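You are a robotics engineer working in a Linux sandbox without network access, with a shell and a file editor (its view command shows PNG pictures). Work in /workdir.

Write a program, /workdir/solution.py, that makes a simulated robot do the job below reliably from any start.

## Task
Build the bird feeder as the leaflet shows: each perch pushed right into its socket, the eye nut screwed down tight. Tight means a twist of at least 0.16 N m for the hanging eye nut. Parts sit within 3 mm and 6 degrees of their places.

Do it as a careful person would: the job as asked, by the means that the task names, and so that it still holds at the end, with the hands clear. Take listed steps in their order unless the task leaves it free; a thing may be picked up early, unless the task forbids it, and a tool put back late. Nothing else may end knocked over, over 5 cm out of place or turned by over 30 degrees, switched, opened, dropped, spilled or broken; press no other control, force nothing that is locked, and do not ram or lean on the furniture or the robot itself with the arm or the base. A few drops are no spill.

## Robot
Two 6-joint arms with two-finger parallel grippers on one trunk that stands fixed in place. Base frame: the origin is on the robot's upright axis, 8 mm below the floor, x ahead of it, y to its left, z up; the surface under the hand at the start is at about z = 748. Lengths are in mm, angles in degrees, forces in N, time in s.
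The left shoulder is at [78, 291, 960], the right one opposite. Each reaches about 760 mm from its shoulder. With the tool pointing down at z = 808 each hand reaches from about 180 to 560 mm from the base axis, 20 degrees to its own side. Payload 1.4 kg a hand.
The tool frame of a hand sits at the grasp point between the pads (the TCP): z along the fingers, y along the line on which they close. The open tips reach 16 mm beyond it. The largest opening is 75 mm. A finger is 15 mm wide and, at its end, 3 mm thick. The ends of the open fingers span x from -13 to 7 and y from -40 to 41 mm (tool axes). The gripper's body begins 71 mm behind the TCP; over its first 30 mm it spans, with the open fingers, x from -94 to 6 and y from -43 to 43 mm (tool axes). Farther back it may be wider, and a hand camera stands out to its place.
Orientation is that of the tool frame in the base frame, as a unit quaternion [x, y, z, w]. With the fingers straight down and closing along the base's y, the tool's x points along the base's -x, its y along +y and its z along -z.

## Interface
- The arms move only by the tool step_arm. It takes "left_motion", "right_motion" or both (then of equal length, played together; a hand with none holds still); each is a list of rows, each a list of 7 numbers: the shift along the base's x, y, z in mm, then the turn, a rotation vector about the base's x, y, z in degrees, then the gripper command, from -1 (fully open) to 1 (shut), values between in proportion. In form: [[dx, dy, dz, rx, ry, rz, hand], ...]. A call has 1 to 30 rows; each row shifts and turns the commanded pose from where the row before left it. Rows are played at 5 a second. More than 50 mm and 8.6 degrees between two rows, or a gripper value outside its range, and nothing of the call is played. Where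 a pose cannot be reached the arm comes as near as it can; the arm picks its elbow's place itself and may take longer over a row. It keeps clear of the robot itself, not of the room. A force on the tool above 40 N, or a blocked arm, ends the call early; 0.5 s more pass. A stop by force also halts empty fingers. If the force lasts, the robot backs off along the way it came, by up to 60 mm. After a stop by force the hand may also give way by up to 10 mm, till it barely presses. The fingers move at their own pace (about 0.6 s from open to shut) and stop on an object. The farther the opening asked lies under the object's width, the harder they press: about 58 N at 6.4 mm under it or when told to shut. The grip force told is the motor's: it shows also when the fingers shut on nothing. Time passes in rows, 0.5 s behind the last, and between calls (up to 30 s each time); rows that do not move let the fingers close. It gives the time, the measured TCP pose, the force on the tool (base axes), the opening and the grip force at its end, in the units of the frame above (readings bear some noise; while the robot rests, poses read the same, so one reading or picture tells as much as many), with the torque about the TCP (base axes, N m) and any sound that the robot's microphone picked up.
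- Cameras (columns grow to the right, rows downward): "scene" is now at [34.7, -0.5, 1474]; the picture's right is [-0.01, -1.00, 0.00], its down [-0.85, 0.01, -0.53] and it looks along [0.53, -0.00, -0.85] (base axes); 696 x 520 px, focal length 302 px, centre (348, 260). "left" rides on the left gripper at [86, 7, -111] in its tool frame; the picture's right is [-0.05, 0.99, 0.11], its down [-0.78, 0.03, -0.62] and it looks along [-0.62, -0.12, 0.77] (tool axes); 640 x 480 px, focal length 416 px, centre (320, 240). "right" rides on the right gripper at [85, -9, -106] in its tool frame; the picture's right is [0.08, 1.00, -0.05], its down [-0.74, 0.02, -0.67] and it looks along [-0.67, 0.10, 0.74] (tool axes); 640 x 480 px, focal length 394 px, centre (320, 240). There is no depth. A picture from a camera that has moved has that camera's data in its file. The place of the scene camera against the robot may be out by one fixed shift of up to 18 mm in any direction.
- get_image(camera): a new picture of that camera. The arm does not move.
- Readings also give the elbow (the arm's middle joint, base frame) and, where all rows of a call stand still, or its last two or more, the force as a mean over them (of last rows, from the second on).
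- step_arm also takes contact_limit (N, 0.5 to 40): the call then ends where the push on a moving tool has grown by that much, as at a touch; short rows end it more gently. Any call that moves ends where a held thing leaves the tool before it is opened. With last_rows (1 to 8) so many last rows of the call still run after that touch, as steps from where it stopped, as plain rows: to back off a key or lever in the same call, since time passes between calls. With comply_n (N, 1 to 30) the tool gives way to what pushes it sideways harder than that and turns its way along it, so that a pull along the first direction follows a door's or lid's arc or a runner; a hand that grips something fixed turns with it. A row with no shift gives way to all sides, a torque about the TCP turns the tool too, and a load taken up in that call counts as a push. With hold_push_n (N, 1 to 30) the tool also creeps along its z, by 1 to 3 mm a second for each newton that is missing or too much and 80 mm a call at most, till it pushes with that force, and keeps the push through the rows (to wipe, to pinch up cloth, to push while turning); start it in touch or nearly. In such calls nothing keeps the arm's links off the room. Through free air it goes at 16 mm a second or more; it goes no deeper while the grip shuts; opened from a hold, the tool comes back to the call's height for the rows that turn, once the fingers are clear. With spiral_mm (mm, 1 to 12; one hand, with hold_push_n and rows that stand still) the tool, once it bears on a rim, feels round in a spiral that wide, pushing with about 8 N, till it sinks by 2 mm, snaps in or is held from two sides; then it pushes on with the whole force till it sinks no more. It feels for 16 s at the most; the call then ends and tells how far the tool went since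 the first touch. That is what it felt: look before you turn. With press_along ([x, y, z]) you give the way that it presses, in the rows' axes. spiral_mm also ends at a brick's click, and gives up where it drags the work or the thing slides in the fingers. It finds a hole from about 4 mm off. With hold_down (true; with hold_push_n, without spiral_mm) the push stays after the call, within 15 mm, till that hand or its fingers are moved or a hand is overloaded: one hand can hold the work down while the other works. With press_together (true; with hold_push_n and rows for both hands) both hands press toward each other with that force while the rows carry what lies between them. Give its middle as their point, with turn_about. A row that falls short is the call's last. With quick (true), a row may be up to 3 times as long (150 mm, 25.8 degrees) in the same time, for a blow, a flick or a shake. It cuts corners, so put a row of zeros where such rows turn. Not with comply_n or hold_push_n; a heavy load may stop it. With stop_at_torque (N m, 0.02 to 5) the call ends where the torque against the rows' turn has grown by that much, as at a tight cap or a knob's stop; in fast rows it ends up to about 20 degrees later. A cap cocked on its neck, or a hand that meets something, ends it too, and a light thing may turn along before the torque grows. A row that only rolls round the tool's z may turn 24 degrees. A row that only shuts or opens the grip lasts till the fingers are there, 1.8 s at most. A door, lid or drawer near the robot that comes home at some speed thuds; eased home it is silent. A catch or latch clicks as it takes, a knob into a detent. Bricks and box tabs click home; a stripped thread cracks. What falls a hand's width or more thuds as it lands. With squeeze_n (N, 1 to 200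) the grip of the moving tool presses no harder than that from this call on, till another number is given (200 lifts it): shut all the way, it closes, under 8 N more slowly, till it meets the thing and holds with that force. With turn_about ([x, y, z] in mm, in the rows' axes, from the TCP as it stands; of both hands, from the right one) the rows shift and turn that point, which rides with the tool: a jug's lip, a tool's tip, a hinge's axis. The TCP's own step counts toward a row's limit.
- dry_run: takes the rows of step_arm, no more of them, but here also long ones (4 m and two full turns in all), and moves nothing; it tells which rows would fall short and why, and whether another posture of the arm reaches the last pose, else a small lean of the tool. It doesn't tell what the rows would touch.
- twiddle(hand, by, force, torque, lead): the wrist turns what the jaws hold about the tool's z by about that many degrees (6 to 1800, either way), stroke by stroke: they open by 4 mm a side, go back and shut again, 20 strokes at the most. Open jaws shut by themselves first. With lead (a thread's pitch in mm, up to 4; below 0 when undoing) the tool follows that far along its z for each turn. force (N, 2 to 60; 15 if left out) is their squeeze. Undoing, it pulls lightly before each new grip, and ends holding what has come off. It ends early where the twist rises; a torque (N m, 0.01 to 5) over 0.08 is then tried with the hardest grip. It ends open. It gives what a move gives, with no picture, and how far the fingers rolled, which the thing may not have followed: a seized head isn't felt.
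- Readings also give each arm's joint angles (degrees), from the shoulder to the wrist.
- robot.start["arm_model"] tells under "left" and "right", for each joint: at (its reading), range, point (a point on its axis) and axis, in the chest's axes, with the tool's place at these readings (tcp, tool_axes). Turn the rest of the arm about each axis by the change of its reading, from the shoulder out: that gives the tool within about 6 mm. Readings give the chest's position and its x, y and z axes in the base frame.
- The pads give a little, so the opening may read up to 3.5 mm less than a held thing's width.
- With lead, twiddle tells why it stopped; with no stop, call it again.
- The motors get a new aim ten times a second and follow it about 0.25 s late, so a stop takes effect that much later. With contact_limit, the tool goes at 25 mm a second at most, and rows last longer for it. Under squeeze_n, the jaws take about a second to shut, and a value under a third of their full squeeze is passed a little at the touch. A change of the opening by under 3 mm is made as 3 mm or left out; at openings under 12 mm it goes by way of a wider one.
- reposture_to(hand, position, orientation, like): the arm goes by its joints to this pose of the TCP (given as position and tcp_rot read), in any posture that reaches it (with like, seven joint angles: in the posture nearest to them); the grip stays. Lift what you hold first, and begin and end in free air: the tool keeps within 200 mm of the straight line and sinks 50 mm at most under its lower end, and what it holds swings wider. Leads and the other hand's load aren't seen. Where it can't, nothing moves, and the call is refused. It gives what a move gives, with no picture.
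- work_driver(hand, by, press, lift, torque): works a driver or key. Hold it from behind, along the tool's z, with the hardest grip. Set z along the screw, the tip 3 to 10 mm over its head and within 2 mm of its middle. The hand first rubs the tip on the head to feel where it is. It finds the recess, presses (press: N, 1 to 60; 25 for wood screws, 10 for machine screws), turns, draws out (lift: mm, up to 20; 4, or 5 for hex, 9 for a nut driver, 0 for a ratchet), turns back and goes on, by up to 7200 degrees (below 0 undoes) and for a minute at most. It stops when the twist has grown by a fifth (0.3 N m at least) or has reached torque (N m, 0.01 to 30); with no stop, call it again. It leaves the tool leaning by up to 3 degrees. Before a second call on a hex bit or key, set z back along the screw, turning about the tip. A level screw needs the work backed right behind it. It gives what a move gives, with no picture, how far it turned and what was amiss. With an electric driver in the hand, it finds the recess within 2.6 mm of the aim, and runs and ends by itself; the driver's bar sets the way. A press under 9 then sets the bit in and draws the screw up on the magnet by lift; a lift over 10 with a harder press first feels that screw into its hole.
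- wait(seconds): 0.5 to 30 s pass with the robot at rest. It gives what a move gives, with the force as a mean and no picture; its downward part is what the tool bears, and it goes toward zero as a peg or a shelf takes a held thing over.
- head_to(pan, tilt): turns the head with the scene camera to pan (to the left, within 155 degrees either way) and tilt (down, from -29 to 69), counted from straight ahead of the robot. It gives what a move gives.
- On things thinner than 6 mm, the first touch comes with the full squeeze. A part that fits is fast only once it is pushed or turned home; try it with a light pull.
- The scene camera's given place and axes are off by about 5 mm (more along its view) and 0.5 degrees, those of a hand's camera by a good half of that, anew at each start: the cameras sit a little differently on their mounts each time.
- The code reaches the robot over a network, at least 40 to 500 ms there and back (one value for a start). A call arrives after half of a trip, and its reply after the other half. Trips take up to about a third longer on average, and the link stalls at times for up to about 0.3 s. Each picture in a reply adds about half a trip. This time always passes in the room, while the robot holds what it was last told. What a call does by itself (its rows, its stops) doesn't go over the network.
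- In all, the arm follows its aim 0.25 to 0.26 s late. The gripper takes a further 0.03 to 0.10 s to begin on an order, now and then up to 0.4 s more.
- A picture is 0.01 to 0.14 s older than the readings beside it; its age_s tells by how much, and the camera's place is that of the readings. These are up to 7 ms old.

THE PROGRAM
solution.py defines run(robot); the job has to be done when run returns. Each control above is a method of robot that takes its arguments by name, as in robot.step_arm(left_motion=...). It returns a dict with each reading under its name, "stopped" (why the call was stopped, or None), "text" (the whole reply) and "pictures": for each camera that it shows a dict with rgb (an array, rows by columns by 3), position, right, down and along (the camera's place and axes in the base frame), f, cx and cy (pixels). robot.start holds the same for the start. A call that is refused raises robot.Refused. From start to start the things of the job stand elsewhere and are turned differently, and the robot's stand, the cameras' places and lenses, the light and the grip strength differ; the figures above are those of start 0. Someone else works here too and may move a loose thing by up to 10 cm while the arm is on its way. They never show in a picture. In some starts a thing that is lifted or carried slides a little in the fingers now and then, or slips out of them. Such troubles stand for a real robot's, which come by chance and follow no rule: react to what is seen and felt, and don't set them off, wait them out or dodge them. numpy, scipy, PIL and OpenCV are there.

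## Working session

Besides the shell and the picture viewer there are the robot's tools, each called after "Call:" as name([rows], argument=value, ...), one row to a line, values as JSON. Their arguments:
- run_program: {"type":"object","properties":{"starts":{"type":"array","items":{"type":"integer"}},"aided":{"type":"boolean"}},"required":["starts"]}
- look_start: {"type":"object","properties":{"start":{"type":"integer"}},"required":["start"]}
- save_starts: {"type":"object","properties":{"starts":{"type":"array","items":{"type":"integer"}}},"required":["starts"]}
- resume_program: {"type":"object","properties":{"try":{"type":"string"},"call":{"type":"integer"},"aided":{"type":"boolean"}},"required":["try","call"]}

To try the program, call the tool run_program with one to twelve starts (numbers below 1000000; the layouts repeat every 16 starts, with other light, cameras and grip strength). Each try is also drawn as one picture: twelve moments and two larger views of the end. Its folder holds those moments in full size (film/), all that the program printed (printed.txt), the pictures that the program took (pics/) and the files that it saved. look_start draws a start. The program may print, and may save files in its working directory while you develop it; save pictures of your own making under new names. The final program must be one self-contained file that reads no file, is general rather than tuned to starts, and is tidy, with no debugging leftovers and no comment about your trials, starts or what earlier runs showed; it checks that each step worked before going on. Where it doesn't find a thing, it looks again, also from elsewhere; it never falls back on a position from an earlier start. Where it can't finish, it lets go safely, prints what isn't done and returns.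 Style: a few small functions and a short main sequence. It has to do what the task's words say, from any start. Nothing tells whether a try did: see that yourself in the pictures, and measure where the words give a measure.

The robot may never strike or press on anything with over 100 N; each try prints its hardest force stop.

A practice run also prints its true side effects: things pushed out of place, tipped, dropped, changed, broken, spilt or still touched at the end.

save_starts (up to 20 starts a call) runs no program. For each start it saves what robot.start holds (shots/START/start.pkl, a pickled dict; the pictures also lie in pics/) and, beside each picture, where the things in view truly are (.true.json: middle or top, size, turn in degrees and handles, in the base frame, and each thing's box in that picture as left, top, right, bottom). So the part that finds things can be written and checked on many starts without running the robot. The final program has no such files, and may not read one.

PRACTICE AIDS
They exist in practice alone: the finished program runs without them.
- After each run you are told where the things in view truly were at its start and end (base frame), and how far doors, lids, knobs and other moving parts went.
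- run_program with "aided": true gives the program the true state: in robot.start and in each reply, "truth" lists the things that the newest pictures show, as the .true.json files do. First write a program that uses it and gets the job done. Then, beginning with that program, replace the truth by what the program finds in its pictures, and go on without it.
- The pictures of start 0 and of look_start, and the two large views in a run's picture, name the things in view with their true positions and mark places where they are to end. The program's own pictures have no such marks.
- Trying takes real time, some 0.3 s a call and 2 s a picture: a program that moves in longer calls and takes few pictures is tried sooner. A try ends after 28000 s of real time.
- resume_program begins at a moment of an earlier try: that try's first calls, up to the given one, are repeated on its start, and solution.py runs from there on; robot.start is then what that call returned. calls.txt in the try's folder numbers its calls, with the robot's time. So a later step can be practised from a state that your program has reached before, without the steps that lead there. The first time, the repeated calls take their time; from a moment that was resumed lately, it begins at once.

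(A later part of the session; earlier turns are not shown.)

```bash
cd /workdir && cat src/a_geometry.py src/d_arm.py
```

```text
"""Builds the bird feeder: cone, ring, perches, tube, ring, perches, tube, lid, roof, eye nut.

One Kalman filter holds the errors of both arms and the cameras together with the poses of all
parts. It is fed by fitting the parts' outlines to the pictures. All planning is done in the
true frame and turned into the arms' own readings at the last moment. Units: mm, degrees, N.
"""
from collections import namedtuple
from contextlib import suppress

import cv2
import numpy as np
from scipy.linalg import block_diag
from scipy.spatial import ConvexHull, cKDTree
from scipy.spatial.transform import Rotation

X, Y, Z = np.eye(3)
RAD = np.pi / 180
inv, norm = np.linalg.inv, np.linalg.norm


class Trouble(Exception):
    """A step that did not work and cannot be made good where it was noticed."""


class Slip(Trouble):
    """The jaws have lost their hold."""


class Crowded(Trouble):
    """The robot has stopped because the aims of its two arms came too near to each other."""


# ---------------------------------------------------------------- geometry

def pose(shift=(0, 0, 0), turn=(0, 0, 0)):
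    """Rigid transforms from shifts and rotation vectors."""
    shift, turn = np.broadcast_arrays(np.asarray(shift, float), np.asarray(turn, float))
    result = np.zeros(shift.shape[:-1] + (4, 4))
    matrices = Rotation.from_rotvec(turn.reshape(-1, 3) * RAD).as_matrix()
    result[..., :3, :3] = matrices.reshape(turn.shape + (3,))
    result[..., :3, 3] = shift
    result[..., 3, 3] = 1
    return result


def quaternion_pose(shift, quaternion):
    return pose(shift, Rotation.from_quat(quaternion).as_rotvec() / RAD)


def spin(axis, angle):
    return pose(turn=np.multiply.outer(angle, axis))


def slide(axis, length):
    return pose(np.multiply.outer(length, axis))


def apply(transform, points):
    return points @ np.swapaxes(transform[..., :3, :3], -1, -2) + (
        transform[..., None, :3, 3] if np.ndim(points) > 1 else transform[..., :3, 3])


def origin(transform):
    return transform[..., :3, 3]


def difference(goal, start):
    """Shift and rotation vector, in base axes, that lead from one pose to another."""
    turn = Rotation.from_matrix(goal[..., :3, :3] @ np.swapaxes(start[..., :3, :3], -1, -2))
    return np.concatenate([origin(goal) - origin(start), turn.as_rotvec() / RAD], -1)


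def nudged(start, step):
    """The inverse of difference."""
    result = spin(1, step[..., 3:]) @ start
    result[..., :3, 3] = origin(start) + step[..., :3]
    return result


def adjoint(frame):
    """Maps a small motion in a frame's own axes to a twist about the base origin."""
    axes = frame[:3, :3]
    return np.block([[axes, np.cross(origin(frame), axes.T).T * RAD], [0 * axes, axes * RAD]])


def azimuth(vector):
    return np.arctan2(vector[..., 1], vector[..., 0]) / RAD


def wrap(angle, period=360):
    return (angle + period / 2) % period - period / 2


def unit(vectors):
    return vectors / (norm(vectors, axis=-1, keepdims=True) + 1e-12)


def grid(*ranges):
    return [values.ravel() for values in np.meshgrid(*ranges, indexing="ij")]


def box(*ranges):
    return np.array(grid(*ranges), float).T


def subdivided(corners, counts):
    return np.vstack([np.linspace(a, b, count + 1)[1:] for a, b, count in zip(corners, corners[1:], counts)])


def thinned(points, step):
    return points[np.unique(np.rint(points / step), axis=0, return_index=True)[1]]


def aimed(heading, pitch):
    """Tool orientation with level jaws, leaning forward from straight down by pitch."""
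    return spin(Z, heading) @ spin(Y, 180 - np.asarray(pitch, float))


# ---------------------------------------------------------------- the arms

JOINT_AXES = np.array([Z, Y, Y, Y, X, Z])
JOINT_SHIFTS = np.array([(0, 0, 0), (20, 0, 0), (0, 0, 264), (-60, 0, 245), (0, 0, 74), (0, 0, 0)])
JOINT_LIMITS = np.array([(-140, -85, 18, -88, -88, -118), (140, 118, 170, 88, 88, 118)])
WRIST_TO_TCP = pose((44, 0, 166.4))
MASSES = [(1, (0, 0, 132), 1.3), (2, (-30, 0, 122), 1.0), (3, (0, 0, 37), 0.4), (5, (4, 0, 66), 1.0)]
BACKLASH = np.array([0.12, 0, 0, 0, 0.06, 0.02])
JOINT_PLAY = (0.06, 0.05, 0.06, 0.1, 0.1, 0.1)
STIFFNESS = np.array([80, 80, 80, 10, 10, 10]) * RAD * 1000
WIDE_OPEN, TCP_ERROR = 75, 6


def link_frames(shoulder, joints):
    """The frames of the six links and of the tool."""
    frames = [shoulder]
    for i in range(6):
        frames.append(frames[-1] @ pose(JOINT_SHIFTS[i], np.multiply.outer(joints[..., i], JOINT_AXES[i])))
    return frames[1:] + [frames[-1] @ WRIST_TO_TCP]


def joint_angles(shoulder, tools):
    """Joint angles for tool poses, and by how many mm each pose lies inside the arm's reach."""
    wrist = inv(shoulder) @ tools @ inv(WRIST_TO_TCP)
    pan = azimuth(origin(wrist))
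    planar = spin(Z, -pan) @ wrist
    euler = Rotation.from_matrix(planar[..., :3, :3].reshape(-1, 3, 3)).as_euler("YXZ", degrees=True)
    pitch, yaw, roll = (angle.reshape(np.shape(pan)) for angle in euler.T)
    out = planar[..., 0, 3] - 20 - 74 * np.sin(pitch * RAD)
    up = planar[..., 2, 3] - 74 * np.cos(pitch * RAD)
    upper, fore, span = 264, np.hypot(60, 245), np.hypot(out, up)
    bend = np.arccos(np.clip((span ** 2 - upper ** 2 - fore ** 2) / (2 * upper * fore), -1, 1))
    lift = (np.arctan2(out, up) - np.arctan2(fore * np.sin(bend), upper + fore * np.cos(bend))) / RAD
    elbow = (bend + np.arctan2(60, 245)) / RAD
    return np.stack([pan, lift, elbow, wrap(pitch - lift - elbow), yaw, roll], -1), upper + fore - span


def gravity_torques(joints):
    frames = link_frames(np.eye(4), joints)
    torques = np.zeros(np.shape(joints))
    for link, centre, mass in MASSES:
        for i in range(1, min(link, 4) + 1):
            lever = apply(frames[link], np.array(centre)) - origin(frames[i])
            torques[..., i] += (np.cross(lever, -0.0098 * mass * Z) * (frames[i][..., :3, :3] @ JOINT_AXES[i])).sum(-1)
    return torques


def levers(frames, point):
    """How fast each joint moves the point, in mm a radian."""
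    return np.stack([np.cross(frame[..., :3, :3] @ axis, point - origin(frame))
                     for frame, axis in zip(frames, JOINT_AXES)], -2)


def yielding(joints, force):
    """By how much the joints' commands must lead for the tool to exert this force."""
    frames = link_frames(np.eye(4), joints)
    return (levers(frames, origin(frames[-1])) * force[..., None, :]).sum(-1) / STIFFNESS


class Lag(Belief):
    """Learns how far the soft joints stay behind their commands, from weight and from friction."""
    LOCAL = np.array([0.03, 0.1, 0.1, 0.2, 0.1, 0.06])
    SCATTER = np.array([0.3, 0.4, 0.6, 0.7, 0.5, 0.5])

    def __init__(self):
        super().__init__(25)
        self.local = self.add(self.LOCAL)
        self.add([0, 0.04, 0.03, 0.2, 0.2, 0] + [0.06] * 6 + [0, 0.015, 0, 0, 0, 0])
        self.mean[12:24] = [0.22, 0.2, 0.2, 0.35, 0.35, 0.3] + [0, 0.06, 0.04, 0, 0, 0]
        self.weight = self.add([0])

    def carry(self, weight):
        self.fade(self.weight, [0.2 * weight], 0)
        self.mean[self.weight] = weight

    def slopes(self, joints, sides):
        torques = gravity_torques(joints)
        terms = np.broadcast_arrays(1, torques, sides, sides * abs(torques))
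        return np.concatenate([term[..., None] * np.eye(6) for term in terms] + [yielding(joints, Z)[..., None]], -1)

    def predict(self, joints, sides):
        """The lag at these angles for joints that slide upward (side 1) or downward (-1)."""
        return self.slopes(joints, sides) @ self.mean

    def learn(self, joints, sides, lag, noise):
        self.observe(self.slopes(joints, sides), (lag - self.predict(joints, sides)).clip(-1, 1), noise * self.SCATTER)


def camera_pose(picture):
    axes = Rotation.from_matrix(np.transpose([picture[key] for key in ("right", "down", "along")]))
    return pose(picture["position"], axes.as_rotvec() / RAD)


class Arm:
    """One arm: what it reads, what it was told, and where its links truly are."""
    kind = "hand"

    def __init__(self, belief, name, start):
        self.belief, self.name, self.load, self.posture = belief, name, None, None
        self.mount = pose((60, 300 if name == "left" else -300, 960))
        self.shoulder = Frame(belief, None, self.mount, (25, 25, 25, 0.5, 0.9, 0.3))
        self.offsets = belief.add((0.5, 0.7, 0.7, 2.5, 2.5, 2.5))
        self.sag = belief.add((0, 0.03, 0.03, 0.25, 0.3, 0))
        belief.mean[self.sag] = (0, 0.05, 0.03, 0.3, 0.5, 0)
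        self.play = belief.add(JOINT_PLAY)
        self.aim = self.reading(start)
        self.joints, self.slack, self.lag = joint_angles(self.mount, self.aim)[0], np.zeros(6), Lag()
        self.command, self.force, self.grip, self.opening = self.joints, np.zeros(3), WIDE_OPEN, WIDE_OPEN
        self.camera_mount = inv(self.aim) @ camera_pose(start["pictures"][name])
        self.camera = Frame(belief, self, self.pose() @ self.camera_mount, (2.5, 2.5, 3.5, 0.3, 0.3, 0.3))
        belief.tighten((inv(adjoint(self.pose())) @ self.jacobian())[:3], np.eye(3) / TCP_ERROR ** 2)

    def reading(self, reply):
        return quaternion_pose(reply[self.name + "_position"], reply[self.name + "_tcp_rot"])

    def follow(self, tool):
        """Takes in a new reading of the tool's pose."""
        joints = joint_angles(self.mount, tool)[0]
        self.slack = np.clip(self.slack - (joints - self.joints), -BACKLASH, BACKLASH)
        self.belief.fade(self.play, JOINT_PLAY, np.exp(-norm(joints - self.joints) / 25))
        self.lag.fade(self.lag.local, Lag.LOCAL, np.exp(-norm(joints - self.joints) / 150))
        self.joints = joints

    def errors(self, joints):
        mean = self.belief.mean
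        return mean[self.offsets] + mean[self.sag] * gravity_torques(joints) + mean[self.play] + self.slack

    def links(self, joints):
        return link_frames(self.shoulder.pose(), joints + self.errors(joints))

    def pose(self):
        return self.links(self.joints)[-1]

    shape = pose

    def jacobian(self):
        result = self.shoulder.jacobian()
        twists = np.array([adjoint(link)[:, 3:] @ axis for link, axis in zip(self.links(self.joints), JOINT_AXES)]).T
        result[:, self.offsets] = result[:, self.play] = twists
        result[:, self.sag] = twists * gravity_torques(self.joints)
        return result

    def solve(self, tools):
        """The readings at which the tool truly has these poses, and the room to the arm's limits."""
        (joints, reach), (bare, bare_reach) = (joint_angles(shoulder, tools) for shoulder in (self.shoulder.pose(), self.mount))
        joints = joints - self.errors(joints - self.errors(joints))
        rooms = [np.minimum(angles - JOINT_LIMITS[0], JOINT_LIMITS[1] - angles).min(-1) for angles in (joints, bare)]
        return joints, np.min([rooms[0], reach, rooms[1] + 2, bare_reach], 0)

    def twist(self, reply):
        """The torque on the tool about the upright. The robot reckons it with the joints as read, not as they are."""
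        read, true = (np.c_[levers(links, origin(links[-1])) / 1000, [link[:3, :3] @ axis for link, axis in zip(links, JOINT_AXES)]]
                      for links in (link_frames(self.mount, self.joints), self.links(self.joints)))
        return np.linalg.solve(true, read @ np.r_[reply[self.name + "_contact_force"], reply[self.name + "_torque"]])[5]

    def pieces(self, joints, opening):
        """The convex pieces of arm and hand with their frames; the four finger pieces come first."""
        links = self.links(joints)
        tool = links[-1]
        jaws = [tool @ np.diag([1, side, 1, 1]) @ slide(Y, opening / 2) for side in (1, -1)]
        return ([(hull, jaw) for hull in FINGER for jaw in jaws] + [(hull, tool) for hull in PALM + [BOOM]]
                + [(LENS, tool @ self.camera_mount), (WRIST, links[3]), (FOREARM, links[2]), (UPPER_ARM, links[1])])
```

```bash
cd /workdir && cat src/j_perch.py src/z_main.py src/i_stack.py
```

```text
# ---------------------------------------------------------------- the perches

PERCH_SEAT, PERCH_TRAVEL = 63.7, 19.3
HOLD_DOWN, FIRM_PUSH = 12, 12
RING_PLAY, IN_SOCKET = (0.5, 0.5, 0.2, 0.5, 0.5, 2.5), (7, 0.6, 0.6, 0, 2.5, 2.5)
DROOP = pose(-1.3 * Z, -3.5 * Y)
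MOUTH_GUARD = Solid([(0, SOCKET_MOUTH + 5), (11, SOCKET_MOUTH), (11, SOCKET_MOUTH + 5)], SHAPES["ring"][2].frame).cloud(4)


def in_socket(world, ring, short=0):
    """The pose of a perch that points at the ring pose from its -x side and is so far short of its seat."""
    return ring @ pose(np.array([-PERCH_SEAT - short, 0, SOCKET_HEIGHT]) * world.scale)


def socket_stages(world, ring):
    return [raised(in_socket(world, ring, 40), 20), in_socket(world, ring, 30), in_socket(world, ring)]


def best_hold(world, arm, ring, points):
    """Score and grip for holding a ring pose away from its -x side, but so that the camera still sees that side."""
    grips = building_grips(world, "ring")[1]
    grips = grips[abs(azimuth(grips[:, :3, 2])) < 145]
    scores = ease(world, arm, placing_poses([ring], grips), points, WIDE_OPEN)
    best = (np.minimum(scores, 6) * (100 - abs(abs(azimuth(grips[:, :3, 2])) - 132)) + scores).argmax()
    return scores[best], grips[best]


def plan_perch(world, ring, points):
    """Score, pushing arm, its wanted grips, the other's hold and all obstacles, for the -x socket of a ring pose."""
    plans = [(0, None, None, None, None)]
    for arm in world.arms:
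        score, hold = best_hold(world, world.other(arm), ring, points)
        if score > 0:
            crowd = np.vstack([points, body_cloud(world.other(arm), [ring @ hold]),
                               apply(ring, np.vstack([CLOUDS["ring"], MOUTH_GUARD]) * world.scale)])
            grips, worth = wanted_grips(world, arm, "perch", socket_stages(world, ring), crowd)
            plans.append((min(score, worth.max(initial=0)), arm, {arm: (grips, worth)}, hold, crowd))
    return max(plans, key=lambda plan: plan[0])


def line_ease(world, line, points):
    """How easily all four perches can be pushed in if they lie along this line."""
    score = 99
    for seat, side in zip(*grid((SEATS[2], SEATS[4]), (0, 180))):
        if score > 0:
            score = min(score, plan_perch(world, on_rod(world, seat) @ spin(Z, line + side - world.line), points)[0])
    return score


def choose_line(world):
    """Settles along which line the perches will lie, and makes room for the hands if there is none."""
    lines = np.arange(0, 180, 10)
    for attempt in range(8):
        scores = np.array([line_ease(world, line, scenery(world, *world.loose("cone"))) for line in lines])
        world.line = lines[(scores * (4 + (np.roll(scores, 1) > 0) + (np.roll(scores, -1) > 0))).argmax()]
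        note("LINE", world.line, scores.round().astype(int))
        if scores.max() > 2 / (1 + attempt) and plan_strokes(world, origin(on_rod(world, SEATS[-1])))[0] > 4:
            return
        make_room(world)
    raise Trouble("there is no room for the perches")


def make_room(world):
    """Drags the base to where both arms reach it, or else shifts the part that is nearest to it."""
    base = world.stack[0]
    here, shifts = origin(base.pose()) * (1, 1, 0), box(np.arange(-100, 101, 10), np.arange(-100, 101, 10), [0])
    gaps = cKDTree(scenery(world, *world.stack)[:, :2]).query(np.linspace(here + 0 * shifts, here + shifts, 6)[..., :2])[0]
    ranges = np.max([norm((here + shifts - origin(arm.mount))[:, :2], axis=1) for arm in world.arms], 0)
    costs = np.maximum(ranges, 660) + 0.1 * norm(shifts, axis=1) + 9 * np.maximum(95 - gaps[1:].min(0), 0)
    costs += 9 * np.maximum(((here + shifts + Z) @ world.area.T).max(1), 0)
    if len(world.stack) == 1 and costs.min() < costs[len(costs) // 2] - 20:
        drag_base(world, shifts[costs.argmin()])
    else:
        nearest = min(world.loose(*set(KIT) - {"perch"}), key=lambda part: norm((part.cloud() - here)[:, :2], axis=1).min())
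        relay(world, nearest, lambda place: norm((origin(place) - here)[:2]) / 20 - 12)


def drag_base(world, shift):
    base, grips = world.stack[0], building_grips(world, "base").reshape(-1, 4, 4)
    goal = pose(shift) @ base.pose()
    wanted = {arm: (grips, taking_ease(world, arm, base, goal, grips)) for arm in world.arms}
    score, arm, grip = best_grip(world, base, base.pose(), wanted)
    if score <= 0:
        raise Trouble("the base cannot be taken")
    note("DRAG", shift, score, arm.name)
    grasp(world, arm, base, grip)
    tool = pose(shift) @ arm.pose()
    bear(world, {arm: 3 * unit(shift)}, 2)
    glide(world, arm, tool, pace=6)
    bear(world, {arm: 0}, 2)
    note("dragged", difference(goal, base.pose()))
    release(world, arm, pose(np.r_[origin(base.pose())[:2], world.level]))
    look(world, arm)


def claim(world, perch, mine, theirs):
    """High for a perch that is easy to take with my grips and hard to take with the other arm's."""
    own, other = (best_grip(world, perch, perch.pose(), wanted)[0] for wanted in (mine, theirs))
    return 3 * min(own, 3) + 0.2 * own - min(other, 5)


def ring_of(world, socket):
    return world.stack[2 if socket < 2 else 4]


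def facing(world, socket):
    """The pose of a ring, turned so that this one of the four sockets lies on its -x side."""
    return ring_of(world, socket).pose() @ spin(Z, 180 * socket)


def shortfall(world, socket, perch):
    """By how much a perch stands farther out of a socket than it should."""
    return -(inv(in_socket(world, facing(world, socket))) @ perch.pose())[0, 3]


def perches_in(world, socket):
    return [part for part in world.parts if part.parent is ring_of(world, socket) and shortfall(world, socket, part) > -PERCH_SEAT]


def offer_perch(world, socket, arm, wanted, crowd):
    """Brings a loose perch before a socket, sees from the side how it is held, and tells how it is turned."""
    holder = world.other(arm)
    perch = max(world.loose("perch"), key=lambda perch: claim(world, perch, wanted, {holder: wanted[arm]}))
    grip = fetch(world, perch, wanted)[1]
    stages = socket_stages(world, facing(world, socket))
    turn = best_turn(world, arm, stages, grip, crowd)
    attend(world, arm, origin(stages[-1]), placing_poses(stages, turn @ inv(perch.local())))
    perch.loosen((5, 0, 0, 0, 0, 0))
    watch(world, arm)
    glide(world, arm, carrying(arm, in_socket(world, facing(world, socket), PERCH_TRAVEL + 12) @ turn), 8)
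    perch.loosen((3, 0, 0, 0, 0, 0))
    watch(world, arm)
    return turn


def retake_perch(world, socket, arm, wanted, perch):
    """Takes hold of a perch that sticks in its socket, and tells how it is turned."""
    score, _, grip = best_grip(world, perch, perch.pose(), wanted)
    if score <= 0:
        raise Trouble("a perch cannot be taken again")
    grasp(world, arm, perch, grip)
    local = inv(in_socket(world, facing(world, socket))) @ perch.pose()
    return max(TURNS["perch"], key=lambda turn: (turn * local).sum())


def push_home(world, socket, arm, turn):
    """Slides the perch down its socket and pushes it firmly home, shaking it so that it doesn't jam."""
    holder, way = world.other(arm), facing(world, socket)[:3, 0]
    bear(world, {arm: 2 * way, holder: -6 * Z - 3 * way}, 3)
    glide(world, arm, carrying(arm, in_socket(world, facing(world, socket)) @ turn), 4)
    note("slid", origin(inv(in_socket(world, facing(world, socket))) @ arm.load.pose()))
    for _ in range(3):
        bear(world, {arm: FIRM_PUSH * way, holder: -HOLD_DOWN * Z - FIRM_PUSH * way}, 20, arm)
        note("pushed", origin(inv(in_socket(world, facing(world, socket))) @ arm.load.pose()), norm(arm.force))
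        bear(world, {arm: 0, holder: 0})
        note("relaxed", origin(inv(in_socket(world, facing(world, socket))) @ arm.load.pose()))
        if shortfall(world, socket, arm.load) < 1:
            break


def measure_perch(world, socket, perch):
    """Looks from the side, with one hand and if in doubt the other, how deep a perch sits. Tells whether that showed."""
    ring, readings = ring_of(world, socket), []
    world.stack[0].scatter(2)
    ring.loosen(RING_PLAY)
    for arm in sorted(world.arms, key=lambda arm: origin(arm.mount) @ facing(world, socket)[:3, 0]):
        stand_by(world, arm, origin(perch.pose()), azimuth(perch.pose()[:3, 0]))
        view = world.view(arm)
        seek_stack(world, [view])
        perch.put(ring, in_socket(world, facing(world, socket)) @ DROOP, IN_SOCKET)
        before, share = world.belief.state(), fit_all(view, [perch])[perch] or 0
        note("PERCHED", shortfall(world, socket, perch), azimuth(ring.pose()[:3, 0]), share and agreement(view, perch, view.edges(perch)))
        if share > 0.7 and agreement(view, perch, view.edges(perch)) > 0.53 and shortfall(world, socket, perch) > -2.5:
            readings.append(shortfall(world, socket, perch))
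            if readings[-1] < 1.5:
                return True
        world.belief.restore(before)
    perch.put(ring, in_socket(world, facing(world, socket), min(readings, default=0)) @ DROOP, (2, *IN_SOCKET[1:]))
    return bool(readings)


def fit_perch(world, socket):
    """Pushes a perch into a socket while the other hand holds the ring against the push."""
    ring, begun = ring_of(world, socket), perches_in(world, socket)
    score, arm, wanted, hold, crowd = plan_perch(world, facing(world, socket), scenery(world, ring, *begun))
    if score <= 0:
        raise Trouble("there is no room to push a perch in")
    note("PERCH", socket, score, arm.name)
    turn = retake_perch(world, socket, arm, wanted, *begun) if begun else offer_perch(world, socket, arm, wanted, crowd)
    perch, holder = arm.load, world.other(arm)
    clasp(world, holder, ring, spin(Z, 180 * socket) @ hold, 40)
    world.stack[0].scatter(0.5)
    ring.loosen(RING_PLAY)
    watch(world, arm)
    if not begun:
        enter(world, arm, lambda: in_socket(world, facing(world, socket), PERCH_TRAVEL - 1) @ turn,
              turn[0, :3] * PERCH_HALF * world.scale, facing(world, socket)[:3, 0], 1.2)
    push_home(world, socket, arm, turn)
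    release(world, arm, in_socket(world, facing(world, socket)) @ DROOP, ring, IN_SOCKET)
    let_go(world, holder, "ring")
    if not measure_perch(world, socket, perch) and not begun:
        raise Trouble("a perch cannot be made out and has to be felt for")
    if shortfall(world, socket, perch) > 1.5 + 0.5 * world.retries:
        raise Trouble("a perch is not home")


def find_turn(world):
    """Sees from the perches how far the feeder has turned along with the nut."""
    base, perches = world.stack[0], [part for part in world.parts if part.kind == "perch"]
    for arm in world.arms:
        stand_by(world, arm, origin(world.stack[3].pose()), world.line)
    views = [world.view(arm) for arm in world.arms]
    seek(views, [base, world.stack[-2]], base.scatter, (1, 8))
    if seek(views, perches, lambda doubt: base.loosen((0, 0, 0, 0, 0, doubt)), (6, 15, 25)) < 0.7:
        raise Trouble("the perches cannot be made out")
    note("TURN", azimuth(world.stack[2].pose()[:3, 0]))


def check_perch(world, socket):
    """Pushes a perch in again if it has worked loose."""
    for perch in perches_in(world, socket):
        if not measure_perch(world, socket, perch):
            raise Trouble("the perch cannot be made out")
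        if shortfall(world, socket, perch) < 2.4:
            return
    fit_perch(world, socket)


def true_up(world):
    """Turns the upper ring until its perches lie over the lower ones."""
    lower, upper = world.stack[2], world.stack[4]
    for _ in range(4):
        error = wrap(azimuth(lower.pose()[:3, 0]) - azimuth(upper.pose()[:3, 0]), 180)
        note("TRUE UP", error)
        if abs(error) < 2 + world.retries:
            return
        grips = building_grips(world, "ring").reshape(-1, 4, 4)
        score, arm, grip = best_grip(world, upper, upper.pose(), {arm: (grips, 12) for arm in world.arms})
        if score <= 0:
            break
        make_way(world, world.other(arm), body_cloud(arm, placing_poses([upper.pose()], grip)))
        clasp(world, arm, upper, grip, 25)
        glide(world, arm, upper.pose() @ spin(Z, error) @ inv(upper.pose()) @ arm.pose())
        upper.put(world.stack[0], upper.pose() @ spin(Z, error), (0.6, 0.6, 0.5, 0.2, 0.2, 3))
        lower.loosen((0, 0, 0, 0, 0, 2))
        let_go(world, arm, "ring")
        look(world, arm)
    raise Trouble("the perches are not in one line")


# ---------------------------------------------------------------- the job

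def put_aside(world, arm):
    """Puts the load down at a free place."""
    part, grips = arm.load, {arm: (inv(arm.load.local())[None], 12)}
    set_down(world, arm, max(free_places(world, part, 150), key=lambda place: best_grip(world, part, raised(place, 4), grips)[0]))


def free_hands(world):
    """Takes both hands off the feeder. A load that has slipped out is missing, or else has fallen down the rod."""
    bear(world, {arm: 0 for arm in world.arms})
    for arm in sorted(world.arms, key=lambda arm: not arm.load):
        part, arm.lag = arm.load, Lag()
        if part in world.stack:
            release(world, arm, pose(np.r_[origin(part.pose())[:2], world.level]))
        elif part and arm.opening > 3:
            lift(world, arm)
        elif part:
            arm.load, seat = None, on_rod(world, SEATS[len(world.stack)])
            if norm((origin(part.pose()) - origin(seat))[:2]) > 25 or part.kind == "perch":
                world.lose(part)
            part.put(world.stack[0], pose(origin(seat), azimuth(part.pose()[:3, 0]) * Z), ON_ROD)
        if not arm.load and not arm.grip:
            set_jaws(world, arm, min(arm.opening + 30, WIDE_OPEN))
            glide(world, arm, backed(arm.pose(), 70))


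def recover(world):
    """Finds again whatever has gone astray, and empties both hands."""
    free_hands(world)
    survey(world, False)
    for arm in world.arms:
        if arm.load:
            put_aside(world, arm)


def insist(world, step, *arguments):
    """Does one step of the job, and starts it afresh after any mishap. Gives the last mishap if it never worked."""
    for world.retries in range(6):
        try:
            if world.retries:
                recover(world)
            step(world, *arguments)
            return None
        except Exception as error:
            note("TROUBLE", error if isinstance(error, Trouble) else __import__("traceback").format_exc())
            mishap = error
    return mishap


def withdraw(world):
    """Puts down whatever is still held and parks both hands."""
    if not all(arm.grip for arm in world.arms):
        free_hands(world)
    for arm in world.arms:
        if arm.load:
            put_aside(world, arm)
        hover(world, arm)


STEPS = [
    ("finding the parts", survey, True),
    ("mapping the table", map_room),
    ("making room round the base", choose_line),
    ("cone", stack, "cone"),
    ("lower ring", stack, "ring"),
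    ("first perch", fit_perch, 0),
    ("second perch", fit_perch, 1),
    ("lower tube", stack, "tube"),
    ("upper ring", stack, "ring"),
    ("third perch", fit_perch, 2),
    ("fourth perch", fit_perch, 3),
    ("lining up the perches", true_up),
    ("upper tube", stack, "tube"),
    ("lid", stack, "lid"),
    ("roof", stack, "roof"),
    ("eye nut", stack, "nut"),
    ("tightening the nut", screw_down),
    ("finding the perches again", find_turn),
    *[(f"checking perch {socket + 1}", check_perch, socket) for socket in range(4)],
]


def run(robot):
    world = World(robot)
    for done, (name, step, *arguments) in enumerate(STEPS):
        note("STEP", name)
        mishap = insist(world, step, *arguments)
        if mishap:
            print(f"Gave up at {name}: {mishap}. Not done:", ", ".join(rest[0] for rest in STEPS[done:]))
            break
        trace_step(world, name)
    else:
        print("The feeder is built.")
    for _ in range(3):
        with suppress(Trouble, robot.Refused):
            return withdraw(world)
# ---------------------------------------------------------------- the stack on the rod

# The height of each part's foot in the stack; for the nut, where its thread begins.
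SEATS = (0, 3.9, 4.7, 55.9, 99.3, 150.5, 192.8, 199.3, ROD_TOP - 8)
# Where the narrow bores begin over the foot, and how deep the wide parts reach into each other.
BORES, SPIGOT = {"cone": 0, "lid": 0, "roof": 19.9, "nut": 0}, 6.5
ON_ROD = np.array([0.5, 0.5, 3, 2, 2, 3])


def on_rod(world, height):
    return pose(origin(world.stack[0].pose()) + height * world.scale * Z, world.line * Z)


def rod_stages(world, kind):
    """The next part's poses on its way from over the rod down to where it is let go."""
    heights = np.linspace(ROD_TOP + 28 - BORES.get(kind, 0), SEATS[len(world.stack)] + 4 * (kind == "nut"), 4)
    return [on_rod(world, height) for height in heights]


def attend(world, arm, target, tools):
    """Goes to the first of the tool poses and lets the other arm watch the target from the side."""
    keep_out = body_cloud(arm, tools)
    make_way(world, world.other(arm), keep_out)
    travel(world, arm, arm.solve(tools[0])[0])
    stand_by(world, world.other(arm), target, azimuth(target - origin(tools[-1] @ arm.camera_mount)), keep_out)


def station(world, arm, height, turn):
    """The load's pose at a height on the rod, provided that the hand can still take it all the way down."""
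    lowest = carrying(arm, rod_stages(world, arm.load.kind)[-1] @ turn)
    if ease(world, arm, [lowest[None]], scenery(world, arm.load), arm.opening) < -0.5 - 1.5 * world.retries:
        raise Trouble(f"the {arm.load.kind} has slid too far in the fingers")
    return on_rod(world, height) @ turn


def thread(world, part):
    """Fetches a part, takes it over the rod and sets it on the stack."""
    kind, seat, stages, points = part.kind, SEATS[len(world.stack)], rod_stages(world, part.kind), scenery(world, part)
    arm, grip = fetch(world, part, {arm: wanted_grips(world, arm, kind, stages, points) for arm in world.arms})
    turn = best_turn(world, arm, stages, grip, points)
    focus = origin(on_rod(world, ROD_TOP - 10 if kind in BORES else seat + 15))
    attend(world, arm, focus, placing_poses(rod_stages(world, kind), turn @ inv(part.local())))
    watch(world, arm)
    if kind not in BORES:
        aside = slide(unit(arm.pose()[:3, 2] * (1, 1, 0)), -6)
        glide(world, arm, aside @ arm.pose())
        glide(world, arm, aside @ carrying(arm, station(world, arm, seat + 32, turn)), 15)
        watch(world, arm)
    meeting = ROD_TOP - BORES[kind] if kind in BORES else seat + SPIGOT
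    enter(world, arm, lambda: station(world, arm, meeting, turn), BORES.get(kind, 0) * Z, -Z, 1.2)
    if kind != "nut":
        if kind in BORES:
            glide(world, arm, carrying(arm, station(world, arm, seat + 10, turn)), 15)
        glide(world, arm, carrying(arm, station(world, arm, seat - 2, turn)), 3)
        bear(world, {arm: -2 * Z}, 3)
        note("seat", difference(part.pose(), on_rod(world, seat) @ turn))
    release(world, arm, on_rod(world, seat) @ turn, world.stack[0], ON_ROD)
    world.stack[0].scatter(1)


def accept(world, part):
    """Looks whether a part on the rod is on its seat, and if so counts it to the stack."""
    seat, views = SEATS[len(world.stack)], [world.view(eye) for eye in world.arms]
    seek_stack(world, views)
    if not seek(views, [part], lambda doubt: part.loosen(doubt * ON_ROD), (0, 3, 8)):
        world.lose(part)
        raise Trouble(f"the {part.kind} is not on the rod")
    local = inv(on_rod(world, seat)) @ part.pose()
    excess, lean, yaw = local[2, 3] - 4 * (part.kind == "nut"), np.arccos(min(local[2, 2], 1)) / RAD, azimuth(local[:3, 0])
    note("PLACED", part.kind, origin(local), lean, yaw)
    if excess > 2 + 0.4 * world.retries or lean > 4 + world.retries or part.kind == "ring" and abs(wrap(yaw, 180)) > 7:
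        return False
    part.put(world.stack[0], raised(on_rod(world, seat), local[2, 3]) @ spin(Z, yaw), (0.6, 0.6, 0.5, 0.2, 0.2, 2))
    world.stack.append(part)
    return True


def stack(world, kind):
    """Adds the next part to the stack. One that was left on the rod in a mishap is looked at first."""
    base = world.stack[0]
    begun = [part for part in world.parts if part.parent is base and part not in world.stack]
    part = min(begun or world.loose(kind), key=lambda part: norm(origin(part.pose()) - origin(base.pose())))
    if begun:
        for arm in world.arms:
            stand_by(world, arm, part.point(0, 0, 15), 0)
        if accept(world, part):
            return
    thread(world, part)
    if not accept(world, part):
        raise Trouble(f"the {kind} is not on its seat")
```

```bash
cd /workdir && cat src/h_handling.py src/f_world.py
```

```text
# ---------------------------------------------------------------- taking and placing parts

# How a part is held: the fingertips' height, how much higher they may be at full stretch, how deep they reach past
# its axis, its width, the jaws' opening around it, its weight, and how far the fingers lean while it is built in.
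Hold = namedtuple("Hold", "height headroom depth width opening weight pitches", defaults=[(46, 52, 55, 58, 61, 64)])
HOLDS = {
    "base": Hold(35, 0, 11, 6, 30, 0, (58, 61, 64)),
    "cone": Hold(20.5, 8, 11, 15, 35, 0.3),
    "ring": Hold(32, 8, 15, 58, 75, 1.6),
    "tube": Hold(28, 11, 15, 58, 75, 0.45),
    "lid": Hold(13.5, 3.5, 10, 18, 38, 0.5),
    "roof": Hold(23, 5, 11, 23, 43, 0.8),
    "nut": Hold(3.5, 0, 8, 20, 62, 0.6, (60, 68, 76)),
    "perch": Hold(0, 0, 6.5, 8, 19, 0.05, (16, 24, 32, 40)),
}
# The turns of a part that make no difference to its place.
TURNS = {kind: spin(Z, np.arange(0, 360, 10)) for kind in SHAPES} | {
    "ring": spin(Z, (0, 180)), "perch": (spin(X, np.arange(0, 360, 15))[:, None] @ spin(Z, (0, 180))).reshape(-1, 4, 4)}
# The height, tilt and roll with which parts can rest on the table.
STANCES = {"nut": [(13.9, 106, 0)], "perch": [(4, 0, 0)], "cone": [(0, 0, 0), (20.1, 112, 0)],
           "tube": [(0, 0, 0), (28.9, 90, 0)], "ring": [(0, 0, 0), (28.8, 90, -22), (28.8, 90, 22)]}
IN_HAND = np.array([1.3, 1.3, 1.3, 2.5, 2.5, 2.5])


def backed(tools, length):
    return tools @ slide(Z, -length)


def raised(tools, height):
    return slide(Z, height) @ tools


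def poised(kind, tools):
    """The tool poses from which the last stretch to these grips begins."""
    if kind != "perch":
        return backed(tools, 22)
    return pose(14 * unit(Z - tools[..., 2:3, 1] * tools[..., :3, 1])) @ tools


def carrying(arm, place):
    """The tool pose at which the arm's load is at this place."""
    return place @ inv(arm.load.local())


def crossing(heading, pitch, height, depth):
    """Tool poses whose fingers cross a part's z axis at this height and end so deep behind it."""
    return slide(Z, height) @ aimed(heading, pitch) @ slide(Z, depth - 16)


def upright_grips(heading, pitch, height, depth):
    """Like crossing, for the height of the fingers' lowest corner."""
    return crossing(heading, pitch, height + depth * np.cos(pitch * RAD) + 5.5 * abs(np.sin(pitch * RAD)), depth)


def building_grips(world, kind):
    """Tool poses in a part's frame: a row for each of its turns, a column for each style of grip."""
    height, depth = HOLDS[kind].height * world.scale, HOLDS[kind].depth
    offset, pitch = grid({"ring": np.arange(-90, 90, 10), "perch": (-15, -10, -4, 4)}.get(kind, [0]), HOLDS[kind].pitches)
    if kind == "perch":
        return TURNS[kind][:, None] @ slide(X, offset) @ crossing(0, pitch, height, depth)
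    return TURNS[kind][:, None] @ (crossing if kind == "nut" else upright_grips)(offset, pitch, height, depth)


def carrying_grips(world, part, stretch):
    """Tool poses in the frame of a part that is only to be shifted; with stretch they reach farther but are less sure."""
    if part.kind == "nut":
        heading, pitch = grid((-15, 0, 15, 75, 105, 165, 180, 195, 255, 285) if stretch else (90, 270), (0, 20, 35, 45, 50))
        middle = slide(Y, (-22 + 14 * abs(np.sin(heading * RAD))) * world.scale)
        return inv(stances(world, "nut")[0]) @ middle @ upright_grips(heading, pitch, 1, 8)
    if part.kind == "perch":
        return crossing(*grid((0, 180), (50, 56, 62) if stretch else (0, 20, 40)), 0, 7)
    hold = HOLDS[part.kind]
    pitches = (-112, -90, -55, -40, 40, 52, 62, 90, 112) if tipped(part) else (0, 20, 40, 52, *range(56, 68, 1 if stretch else 4))
    height, depth = hold.height + stretch * hold.headroom, hold.depth + stretch * (6 - hold.depth)
    return upright_grips(*grid(np.arange(0, 360, 10), pitches), height * world.scale, depth)


def stances(world, kind):
    """The poses in which a part can rest on the table at its origin: the usual one, then those after a fall."""
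    heights, tilts, rolls = np.transpose(STANCES.get(kind, [(0, 0, 0)]))
    return slide(Z, heights * world.scale) @ spin(X, tilts) @ spin(Z, rolls)


def tipped(part):
    return part.pose()[2, 2] < 0.7


def scenery(world, *ignore):
    """Points on everything but the arms and the ignored parts."""
    return np.vstack([part.cloud() for part in world.parts if part not in ignore] + [world.fixtures])


def taking_ease(world, arm, part, place, grips):
    tools = place @ grips
    stages = [tools, poised(part.kind, tools), backed(tools, 70), raised(tools, 45)]
    return ease(world, arm, stages, scenery(world, part), HOLDS[part.kind].opening)


def placing_poses(stages, grips):
    """The tool poses that take a part through its stages and then leave it."""
    return [stage @ grips for stage in stages] + [backed(stages[-1] @ grips, 70)]


def wanted_grips(world, arm, kind, stages, points):
    """The grips with which an arm can take a part through these stages, and how easily."""
    grips = building_grips(world, kind)
    worth = ease(world, arm, placing_poses(stages, grips.reshape(-1, 4, 4)), points, HOLDS[kind].opening)
    worth = worth.reshape(len(grips), -1).max(0)
    return grips[:, worth > 0].reshape(-1, 4, 4), np.tile(worth[worth > 0], len(grips))


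def best_turn(world, arm, stages, grip, points):
    """The turn of the load with which it goes through its stages most easily."""
    turns = TURNS[arm.load.kind]
    return turns[ease(world, arm, placing_poses(stages, turns @ grip), points, HOLDS[arm.load.kind].opening).argmax()]


def best_grip(world, part, place, wanted):
    """Score, arm and grip for taking a part from a place. wanted gives each arm's grips and their worth."""
    best = 0, None, None
    for arm, (grips, worth) in wanted.items():
        if len(grips):
            if part.kind == "perch" and origin(place)[2] < world.level + 9:
                grips = backed(grips, 5.6 / np.maximum(-(place @ grips)[:, 2, 2], 0.6))
            taking = taking_ease(world, arm, part, place, grips)
            score = np.minimum(taking, worth) + 0.1 * (taking + worth) * (np.minimum(taking, worth) > 0)
            score *= world.whims(len(score))
            if score.max() > best[0]:
                best = score.max(), arm, grips[score.argmax()]
    return best


def free_places(world, part, count):
    """Some poses in which the part could lie on the table, well away from everything else."""
    spots = box(np.arange(240, 700, 10), np.arange(-500, 501, 10), [0])
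    radius = np.ptp(CLOUDS[part.kind], axis=0).max() / 2
    gaps = cKDTree(scenery(world, part)[:, :2]).query(spots[:, :2])[0] - radius
    spots = spots[(gaps > 22) & (((spots + Z) @ world.area.T).max(1) < -radius / 2)]
    if not len(spots):
        return []
    places = world.table.pose() @ pose(world.rng.choice(spots, count), np.outer(world.rng.uniform(0, 360, count), Z))
    return places @ world.rng.choice(stances(world, part.kind)[:None if tipped(part) else 1], count)


def confirm(world, arm, part, parts):
    """Fits the parts to a new picture, and makes sure of the one that is about to be taken."""
    view, before = world.view(arm), world.belief.state()
    if (fit_all(view, parts)[part] or 0) < 0.72 and part in world.loose():
        world.belief.restore(before)
        share = seek([view], [part], lambda doubt: part.scatter(doubt, doubt), (1, 9))
        if share < 0.55 + 0.14 * (part.kind == "perch") / (1 + world.retries):
            world.lose(part)
            detect(view, part, 1.8)
            glide(world, arm, raised(arm.pose(), 30))
            raise Trouble(f"the {part.kind} is not where it was")


def clasp(world, arm, part, grip, squeeze):
    """Shuts the jaws on a part; grip is the tool's pose in the part's frame."""
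    arm.grip, loose = HOLDS[part.kind].opening, part in world.loose()
    travel(world, arm, arm.solve(backed(part.pose() @ grip, 70))[0])
    if loose and part.kind == "perch":
        part.lay(part.pose(), 2)
    elif loose:
        part.scatter(2, 4)
    confirm(world, arm, part, world.parts)
    settle(world, arm, poised(part.kind, part.pose() @ grip), 3)
    confirm(world, arm, part, [part])
    reached = settle(world, arm, part.pose() @ grip) < 4.5
    if reached:
        on_table = apply(arm.pose(), FINGER[0].corners)[:, 2].min() < world.level + 3
        if on_table:
            bear(world, {arm: -2 * Z}, 2)
        set_jaws(world, arm, 0, squeeze_n=squeeze)
        if on_table:
            bear(world, {arm: 0}, 2)
    note("grip", part.kind, arm.opening, difference(part.pose() @ grip, arm.pose()))
    if not reached or arm.opening < HOLDS[part.kind].width * world.scale - 4:
        let_go(world, arm, part.kind)
        if loose or reached and part not in world.stack:
            world.lose(part)
        raise Trouble(f"the jaws missed the {part.kind}")


def let_go(world, arm, kind):
    arm.lag.carry(0)
    bear(world, {arm: 0}, 3)
    set_jaws(world, arm, HOLDS[kind].opening)
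    glide(world, arm, backed(arm.pose(), 70))


def grasp(world, arm, part, grip):
    """Takes hold of a part in order to move it."""
    tool = part.pose() @ grip
    make_way(world, world.other(arm), body_cloud(arm, [tool, backed(tool, 70), raised(tool, 45)]))
    clasp(world, arm, part, grip, 40 if part.kind == "perch" else 25)
    part.put(arm, part.pose(), IN_HAND)
    arm.load = part
    arm.lag.carry(HOLDS[part.kind].weight)
    centre_load(arm)


def lift(world, arm):
    """Draws the load out of a socket, up off the rod, or just clear of the table."""
    offset = origin(arm.load.pose()) - world.stack[0].point(0, 0, ROD_TOP + 25)
    if arm.load.kind == "perch" and norm(offset[:2]) < 95 and origin(arm.load.pose())[2] > world.level + 12:
        glide(world, arm, slide(unit(offset * (1, 1, 0)), 100 - norm(offset[:2])) @ arm.pose(), 4)
    if offset[2] < 0:
        glide(world, arm, raised(arm.pose(), -offset[2] if norm(offset[:2]) < 25 else 45))


def centre_load(arm):
    """Tells the belief that the jaws keep the axis of their load in the plane midway between them."""
    local, axis = arm.load.local(), X if arm.load.kind == "perch" else Z
    points = np.outer(origin(inv(local)) @ axis + np.array([-30, 30]), axis)
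    jacobian = np.zeros((2, len(arm.belief.mean)))
    jacobian[:, arm.load.index] = np.c_[[local[1, :3]] * 2, np.cross(points, local[1, :3]) * RAD]
    arm.belief.observe(jacobian, -apply(local, points)[:, 1], (1, 1))


def release(world, arm, place, parent=None, spread=None):
    """Lets go of the load, which is then at about this place, on another part or on the table."""
    part, arm.load = arm.load, None
    if parent:
        part.put(parent, place, spread)
    else:
        part.lay(place, 3)
    let_go(world, arm, part.kind)


def set_down(world, arm, place):
    """Puts the load down at a place on the table."""
    make_way(world, world.other(arm), body_cloud(arm, [carrying(arm, place), backed(carrying(arm, place), 70)]))
    travel(world, arm, arm.solve(carrying(arm, raised(place, 45)))[0])
    look(world, arm)
    glide(world, arm, carrying(arm, raised(place, -2)), 5)
    release(world, arm, place)
    look(world, arm)


def relay(world, part, rating):
    """Carries a part to the place on the table that rating likes best."""
    for stretch in (0, 1, 1.3):
        grips = carrying_grips(world, part, stretch)
        scores = {arm: taking_ease(world, arm, part, part.pose(), grips) for arm in world.arms}
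        easiest = np.max(list(scores.values()))
        if easiest > 0:
            break
    takers = {arm: (grips[score > 0], 12 * score[score > 0] / easiest) for arm, score in scores.items()}
    plans = []
    for place in free_places(world, part, 400):
        score, arm, grip = best_grip(world, part, place, takers)
        if score > 0:
            plans.append((min(score, rating(place)) * (1 + 2 * (place[2, 2] > 0.7)), arm, grip, place))
        if sum(plan[0] > 6 for plan in plans) > 8:
            break
    score, arm, grip, place = max(plans, key=lambda plan: plan[0], default=[0] * 4)
    if score <= 0:
        raise Trouble(f"there is no way to shift the {part.kind}")
    note("RELAY", part.kind, score, arm.name, origin(place), azimuth(place[:3, 0]), len(plans))
    grasp(world, arm, part, grip)
    lift(world, arm)
    set_down(world, arm, place)


def fetch(world, part, wanted):
    """Gets a part into a hand by one of the wanted grips, by way of another place if need be."""
    for _ in range(3):
        score, arm, grip = best_grip(world, part, part.pose(), wanted)
        if score > 0:
            note("FETCH", part.kind, score, arm.name, azimuth((part.pose() @ grip)[:3, 2]), np.arccos(-grip[2, 2]) / RAD)
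            grasp(world, arm, part, grip)
            lift(world, arm)
            return arm, grip
        relay(world, part, lambda place: best_grip(world, part, place, wanted)[0])
    raise Trouble(f"the {part.kind} cannot be taken the right way")


def watch(world, arm):
    """Looks with both hands at the feeder, and at the load, which may have slid."""

    def unsettle(doubt):
        arm.load.loosen(doubt * IN_HAND)
        centre_load(arm)

    views = [world.view(eye) for eye in (arm, world.other(arm))]
    if not seek_stack(world, views):
        raise Trouble("the feeder is not where it was")
    if arm.load.kind == "perch":
        seek(views[::-1], [arm.load], unsettle, (0.3, 2, 5) if len(views[1].edges(arm.load)) > 60 else [0.3])
    else:
        seek(views, [arm.load], unsettle, (0.3, 2, 5))
    note("watch", world.belief.mean[arm.load.index])


def line_up(world, arm, place, lead, way, tolerance):
    """Brings the load to 5 mm short of place(), until its lead point is seen to lie on the line along way."""
    for attempt in range(6):
        settle(world, arm, carrying(arm, slide(way, -5) @ place()), 1.3)
        watch(world, arm)
        miss = apply(place(), lead) - apply(arm.load.pose(), lead)
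        note("line up", miss)
        if norm(np.cross(miss, way)) < tolerance * (1 + attempt / 4):
            break


def enter(world, arm, place, lead, way, tolerance):
    """Feels the load, lead point first, into an opening that it meets at place() on its way."""

    def advance():
        return apply(arm.load.pose(), lead) - apply(place(), lead)

    for _ in range(5):
        line_up(world, arm, place, lead, way, tolerance)
        settle(world, arm, carrying(arm, slide(way, 2.5) @ place()), tries=1)
        note("thrust", advance() @ way)
        for radius in (2, 4):
            bear(world, {arm: 2 * way}, 3)
            note("pressed", advance() @ way)
            if advance() @ way < 4:
                stir(world, arm, way, radius)
            bear(world, {arm: 0}, 2)
            note("entered", advance() @ way, advance())
            if advance() @ way > 3.3:
                watch(world, arm)
                if norm(np.cross(advance(), way)) > 7:
                    break
                if advance() @ way > 2.5:
                    return
        glide(world, arm, slide(way, -6 - advance() @ way) @ arm.pose(), 4)
        world.stack[0].scatter(0.5)
        watch(world, arm)
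    raise Trouble(f"the {arm.load.kind} does not go in")


# ---------------------------------------------------------------- the robot in its room

KIT = ["base", "roof", "ring", "ring", "lid", "cone", "tube", "tube"] + ["perch"] * 4 + ["nut"]


class World:
    """The robot's controls together with all that is known about the room."""

    def __init__(self, robot):
        self.robot, self.belief, self.rng = robot, Belief(), np.random.default_rng(0)
        self.growth = self.belief.add([0])[0]
        self.table = Frame(self.belief, None, slide(Z, 745), (0, 0, 7, 0, 0, 0))
        self.arms = [Arm(self.belief, name, robot.start) for name in ("left", "right")]
        neck = Frame(self.belief, None, np.eye(4), (9, 9, 9, 0, 0, 0))
        self.head = Frame(self.belief, neck, camera_pose(robot.start["pictures"]["scene"]), (5, 5, 8, 0.6, 0.6, 0.6))
        self.parts, self.stack, self.retries = [], [], 0
        self.missing = [Part(self, kind, np.eye(4), np.zeros(6)) for kind in KIT]
        self.fixtures, self.rest, self.grain, self.line = PLATFORM, None, None, 90
        self.area = ConvexHull(box((420, 620), (-300, 300))).equations
        for arm in self.arms:
            fit(View(self, robot.start["pictures"][arm.name], arm.camera), arm)
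        self.belief.fade([self.growth], [0.04], 0)

    @property
    def scale(self):
        return 1 + self.belief.mean[self.growth]

    @property
    def level(self):
        return origin(self.table.pose())[2]

    def other(self, arm):
        return self.arms[arm is self.arms[0]]

    def loose(self, *kinds):
        """The parts, of any kind or of these, that lie on the table."""
        return [part for part in self.parts
                if part.parent is self.table and part not in self.stack and part.kind in (kinds or SHAPES)]

    def lose(self, part):
        self.parts.remove(part)
        self.missing.append(part)

    def whims(self, count):
        """Factors on scores that make a choice vary the more, the more often a step has failed."""
        return self.rng.uniform(1 - 0.15 * self.retries, 1, count)

    def call(self, control, **arguments):
        reply = getattr(self.robot, control)(**arguments)
        for arm in self.arms:
            arm.follow(arm.reading(reply))
            arm.opening, arm.posture = max(reply[arm.name + "_grip_width"], 0), reply[arm.name + "_joint angles"]
        return reply

    def view(self, arm=None):
        """A new picture from a hand's camera, or from the head's."""
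        name = arm.name if arm else "scene"
        picture = self.robot.get_image(camera=name)["pictures"][name]
        if arm:
            arm.follow(camera_pose(picture) @ inv(arm.camera_mount))
        else:
            self.head.nominal = camera_pose(picture)
        return View(self, picture, arm.camera if arm else self.head)


def look(world, arm, parts=None):
    """Fits the parts, by default all, to a new picture and tells for each whether it was found."""
    return fit_all(world.view(arm), parts or world.parts)


def seek(views, parts, unsettle, doubts):
    """Fits parts to pictures, more widely as long as they fit badly. Gives the best share that any of them has."""
    belief, trials = views[0].world.belief, []
    before = belief.state()
    for doubt in doubts:
        belief.restore(before)
        unsettle(doubt)
        shares = [share for view in views for share in fit_all(view, parts).values() if share is not None] or [0]
        share = np.maximum(shares, CHANCE_FIT).mean()
        trials.append((share - 0.12 - 0.03 * len(trials) if trials else max(share, 0.5), max(shares), belief.state()))
        if trials[-1][0] > 0.7:
            break
    _, share, state = max(trials, key=lambda trial: trial[0])
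    belief.restore(state)
    note("seek", parts[0].kind, np.array([trial[0] for trial in trials]), "WIDE" * (state is not trials[0][2]))
    return share


def seek_stack(world, views, doubts=(0, 4, 12)):
    """Finds the feeder again, which may have been nudged, and tells whether that worked."""

    def unsettle(doubt):
        world.stack[0].scatter(doubt)
        world.stack[0].loosen((0, 0, 0, 0, 0, doubt * (len(world.stack) > 2)))
        for arm in world.arms:
            world.belief.cov[arm.play, arm.play] += np.square(min(doubt, 6) * np.array(JOINT_PLAY))

    return seek(views, world.stack, unsettle, doubts)
```

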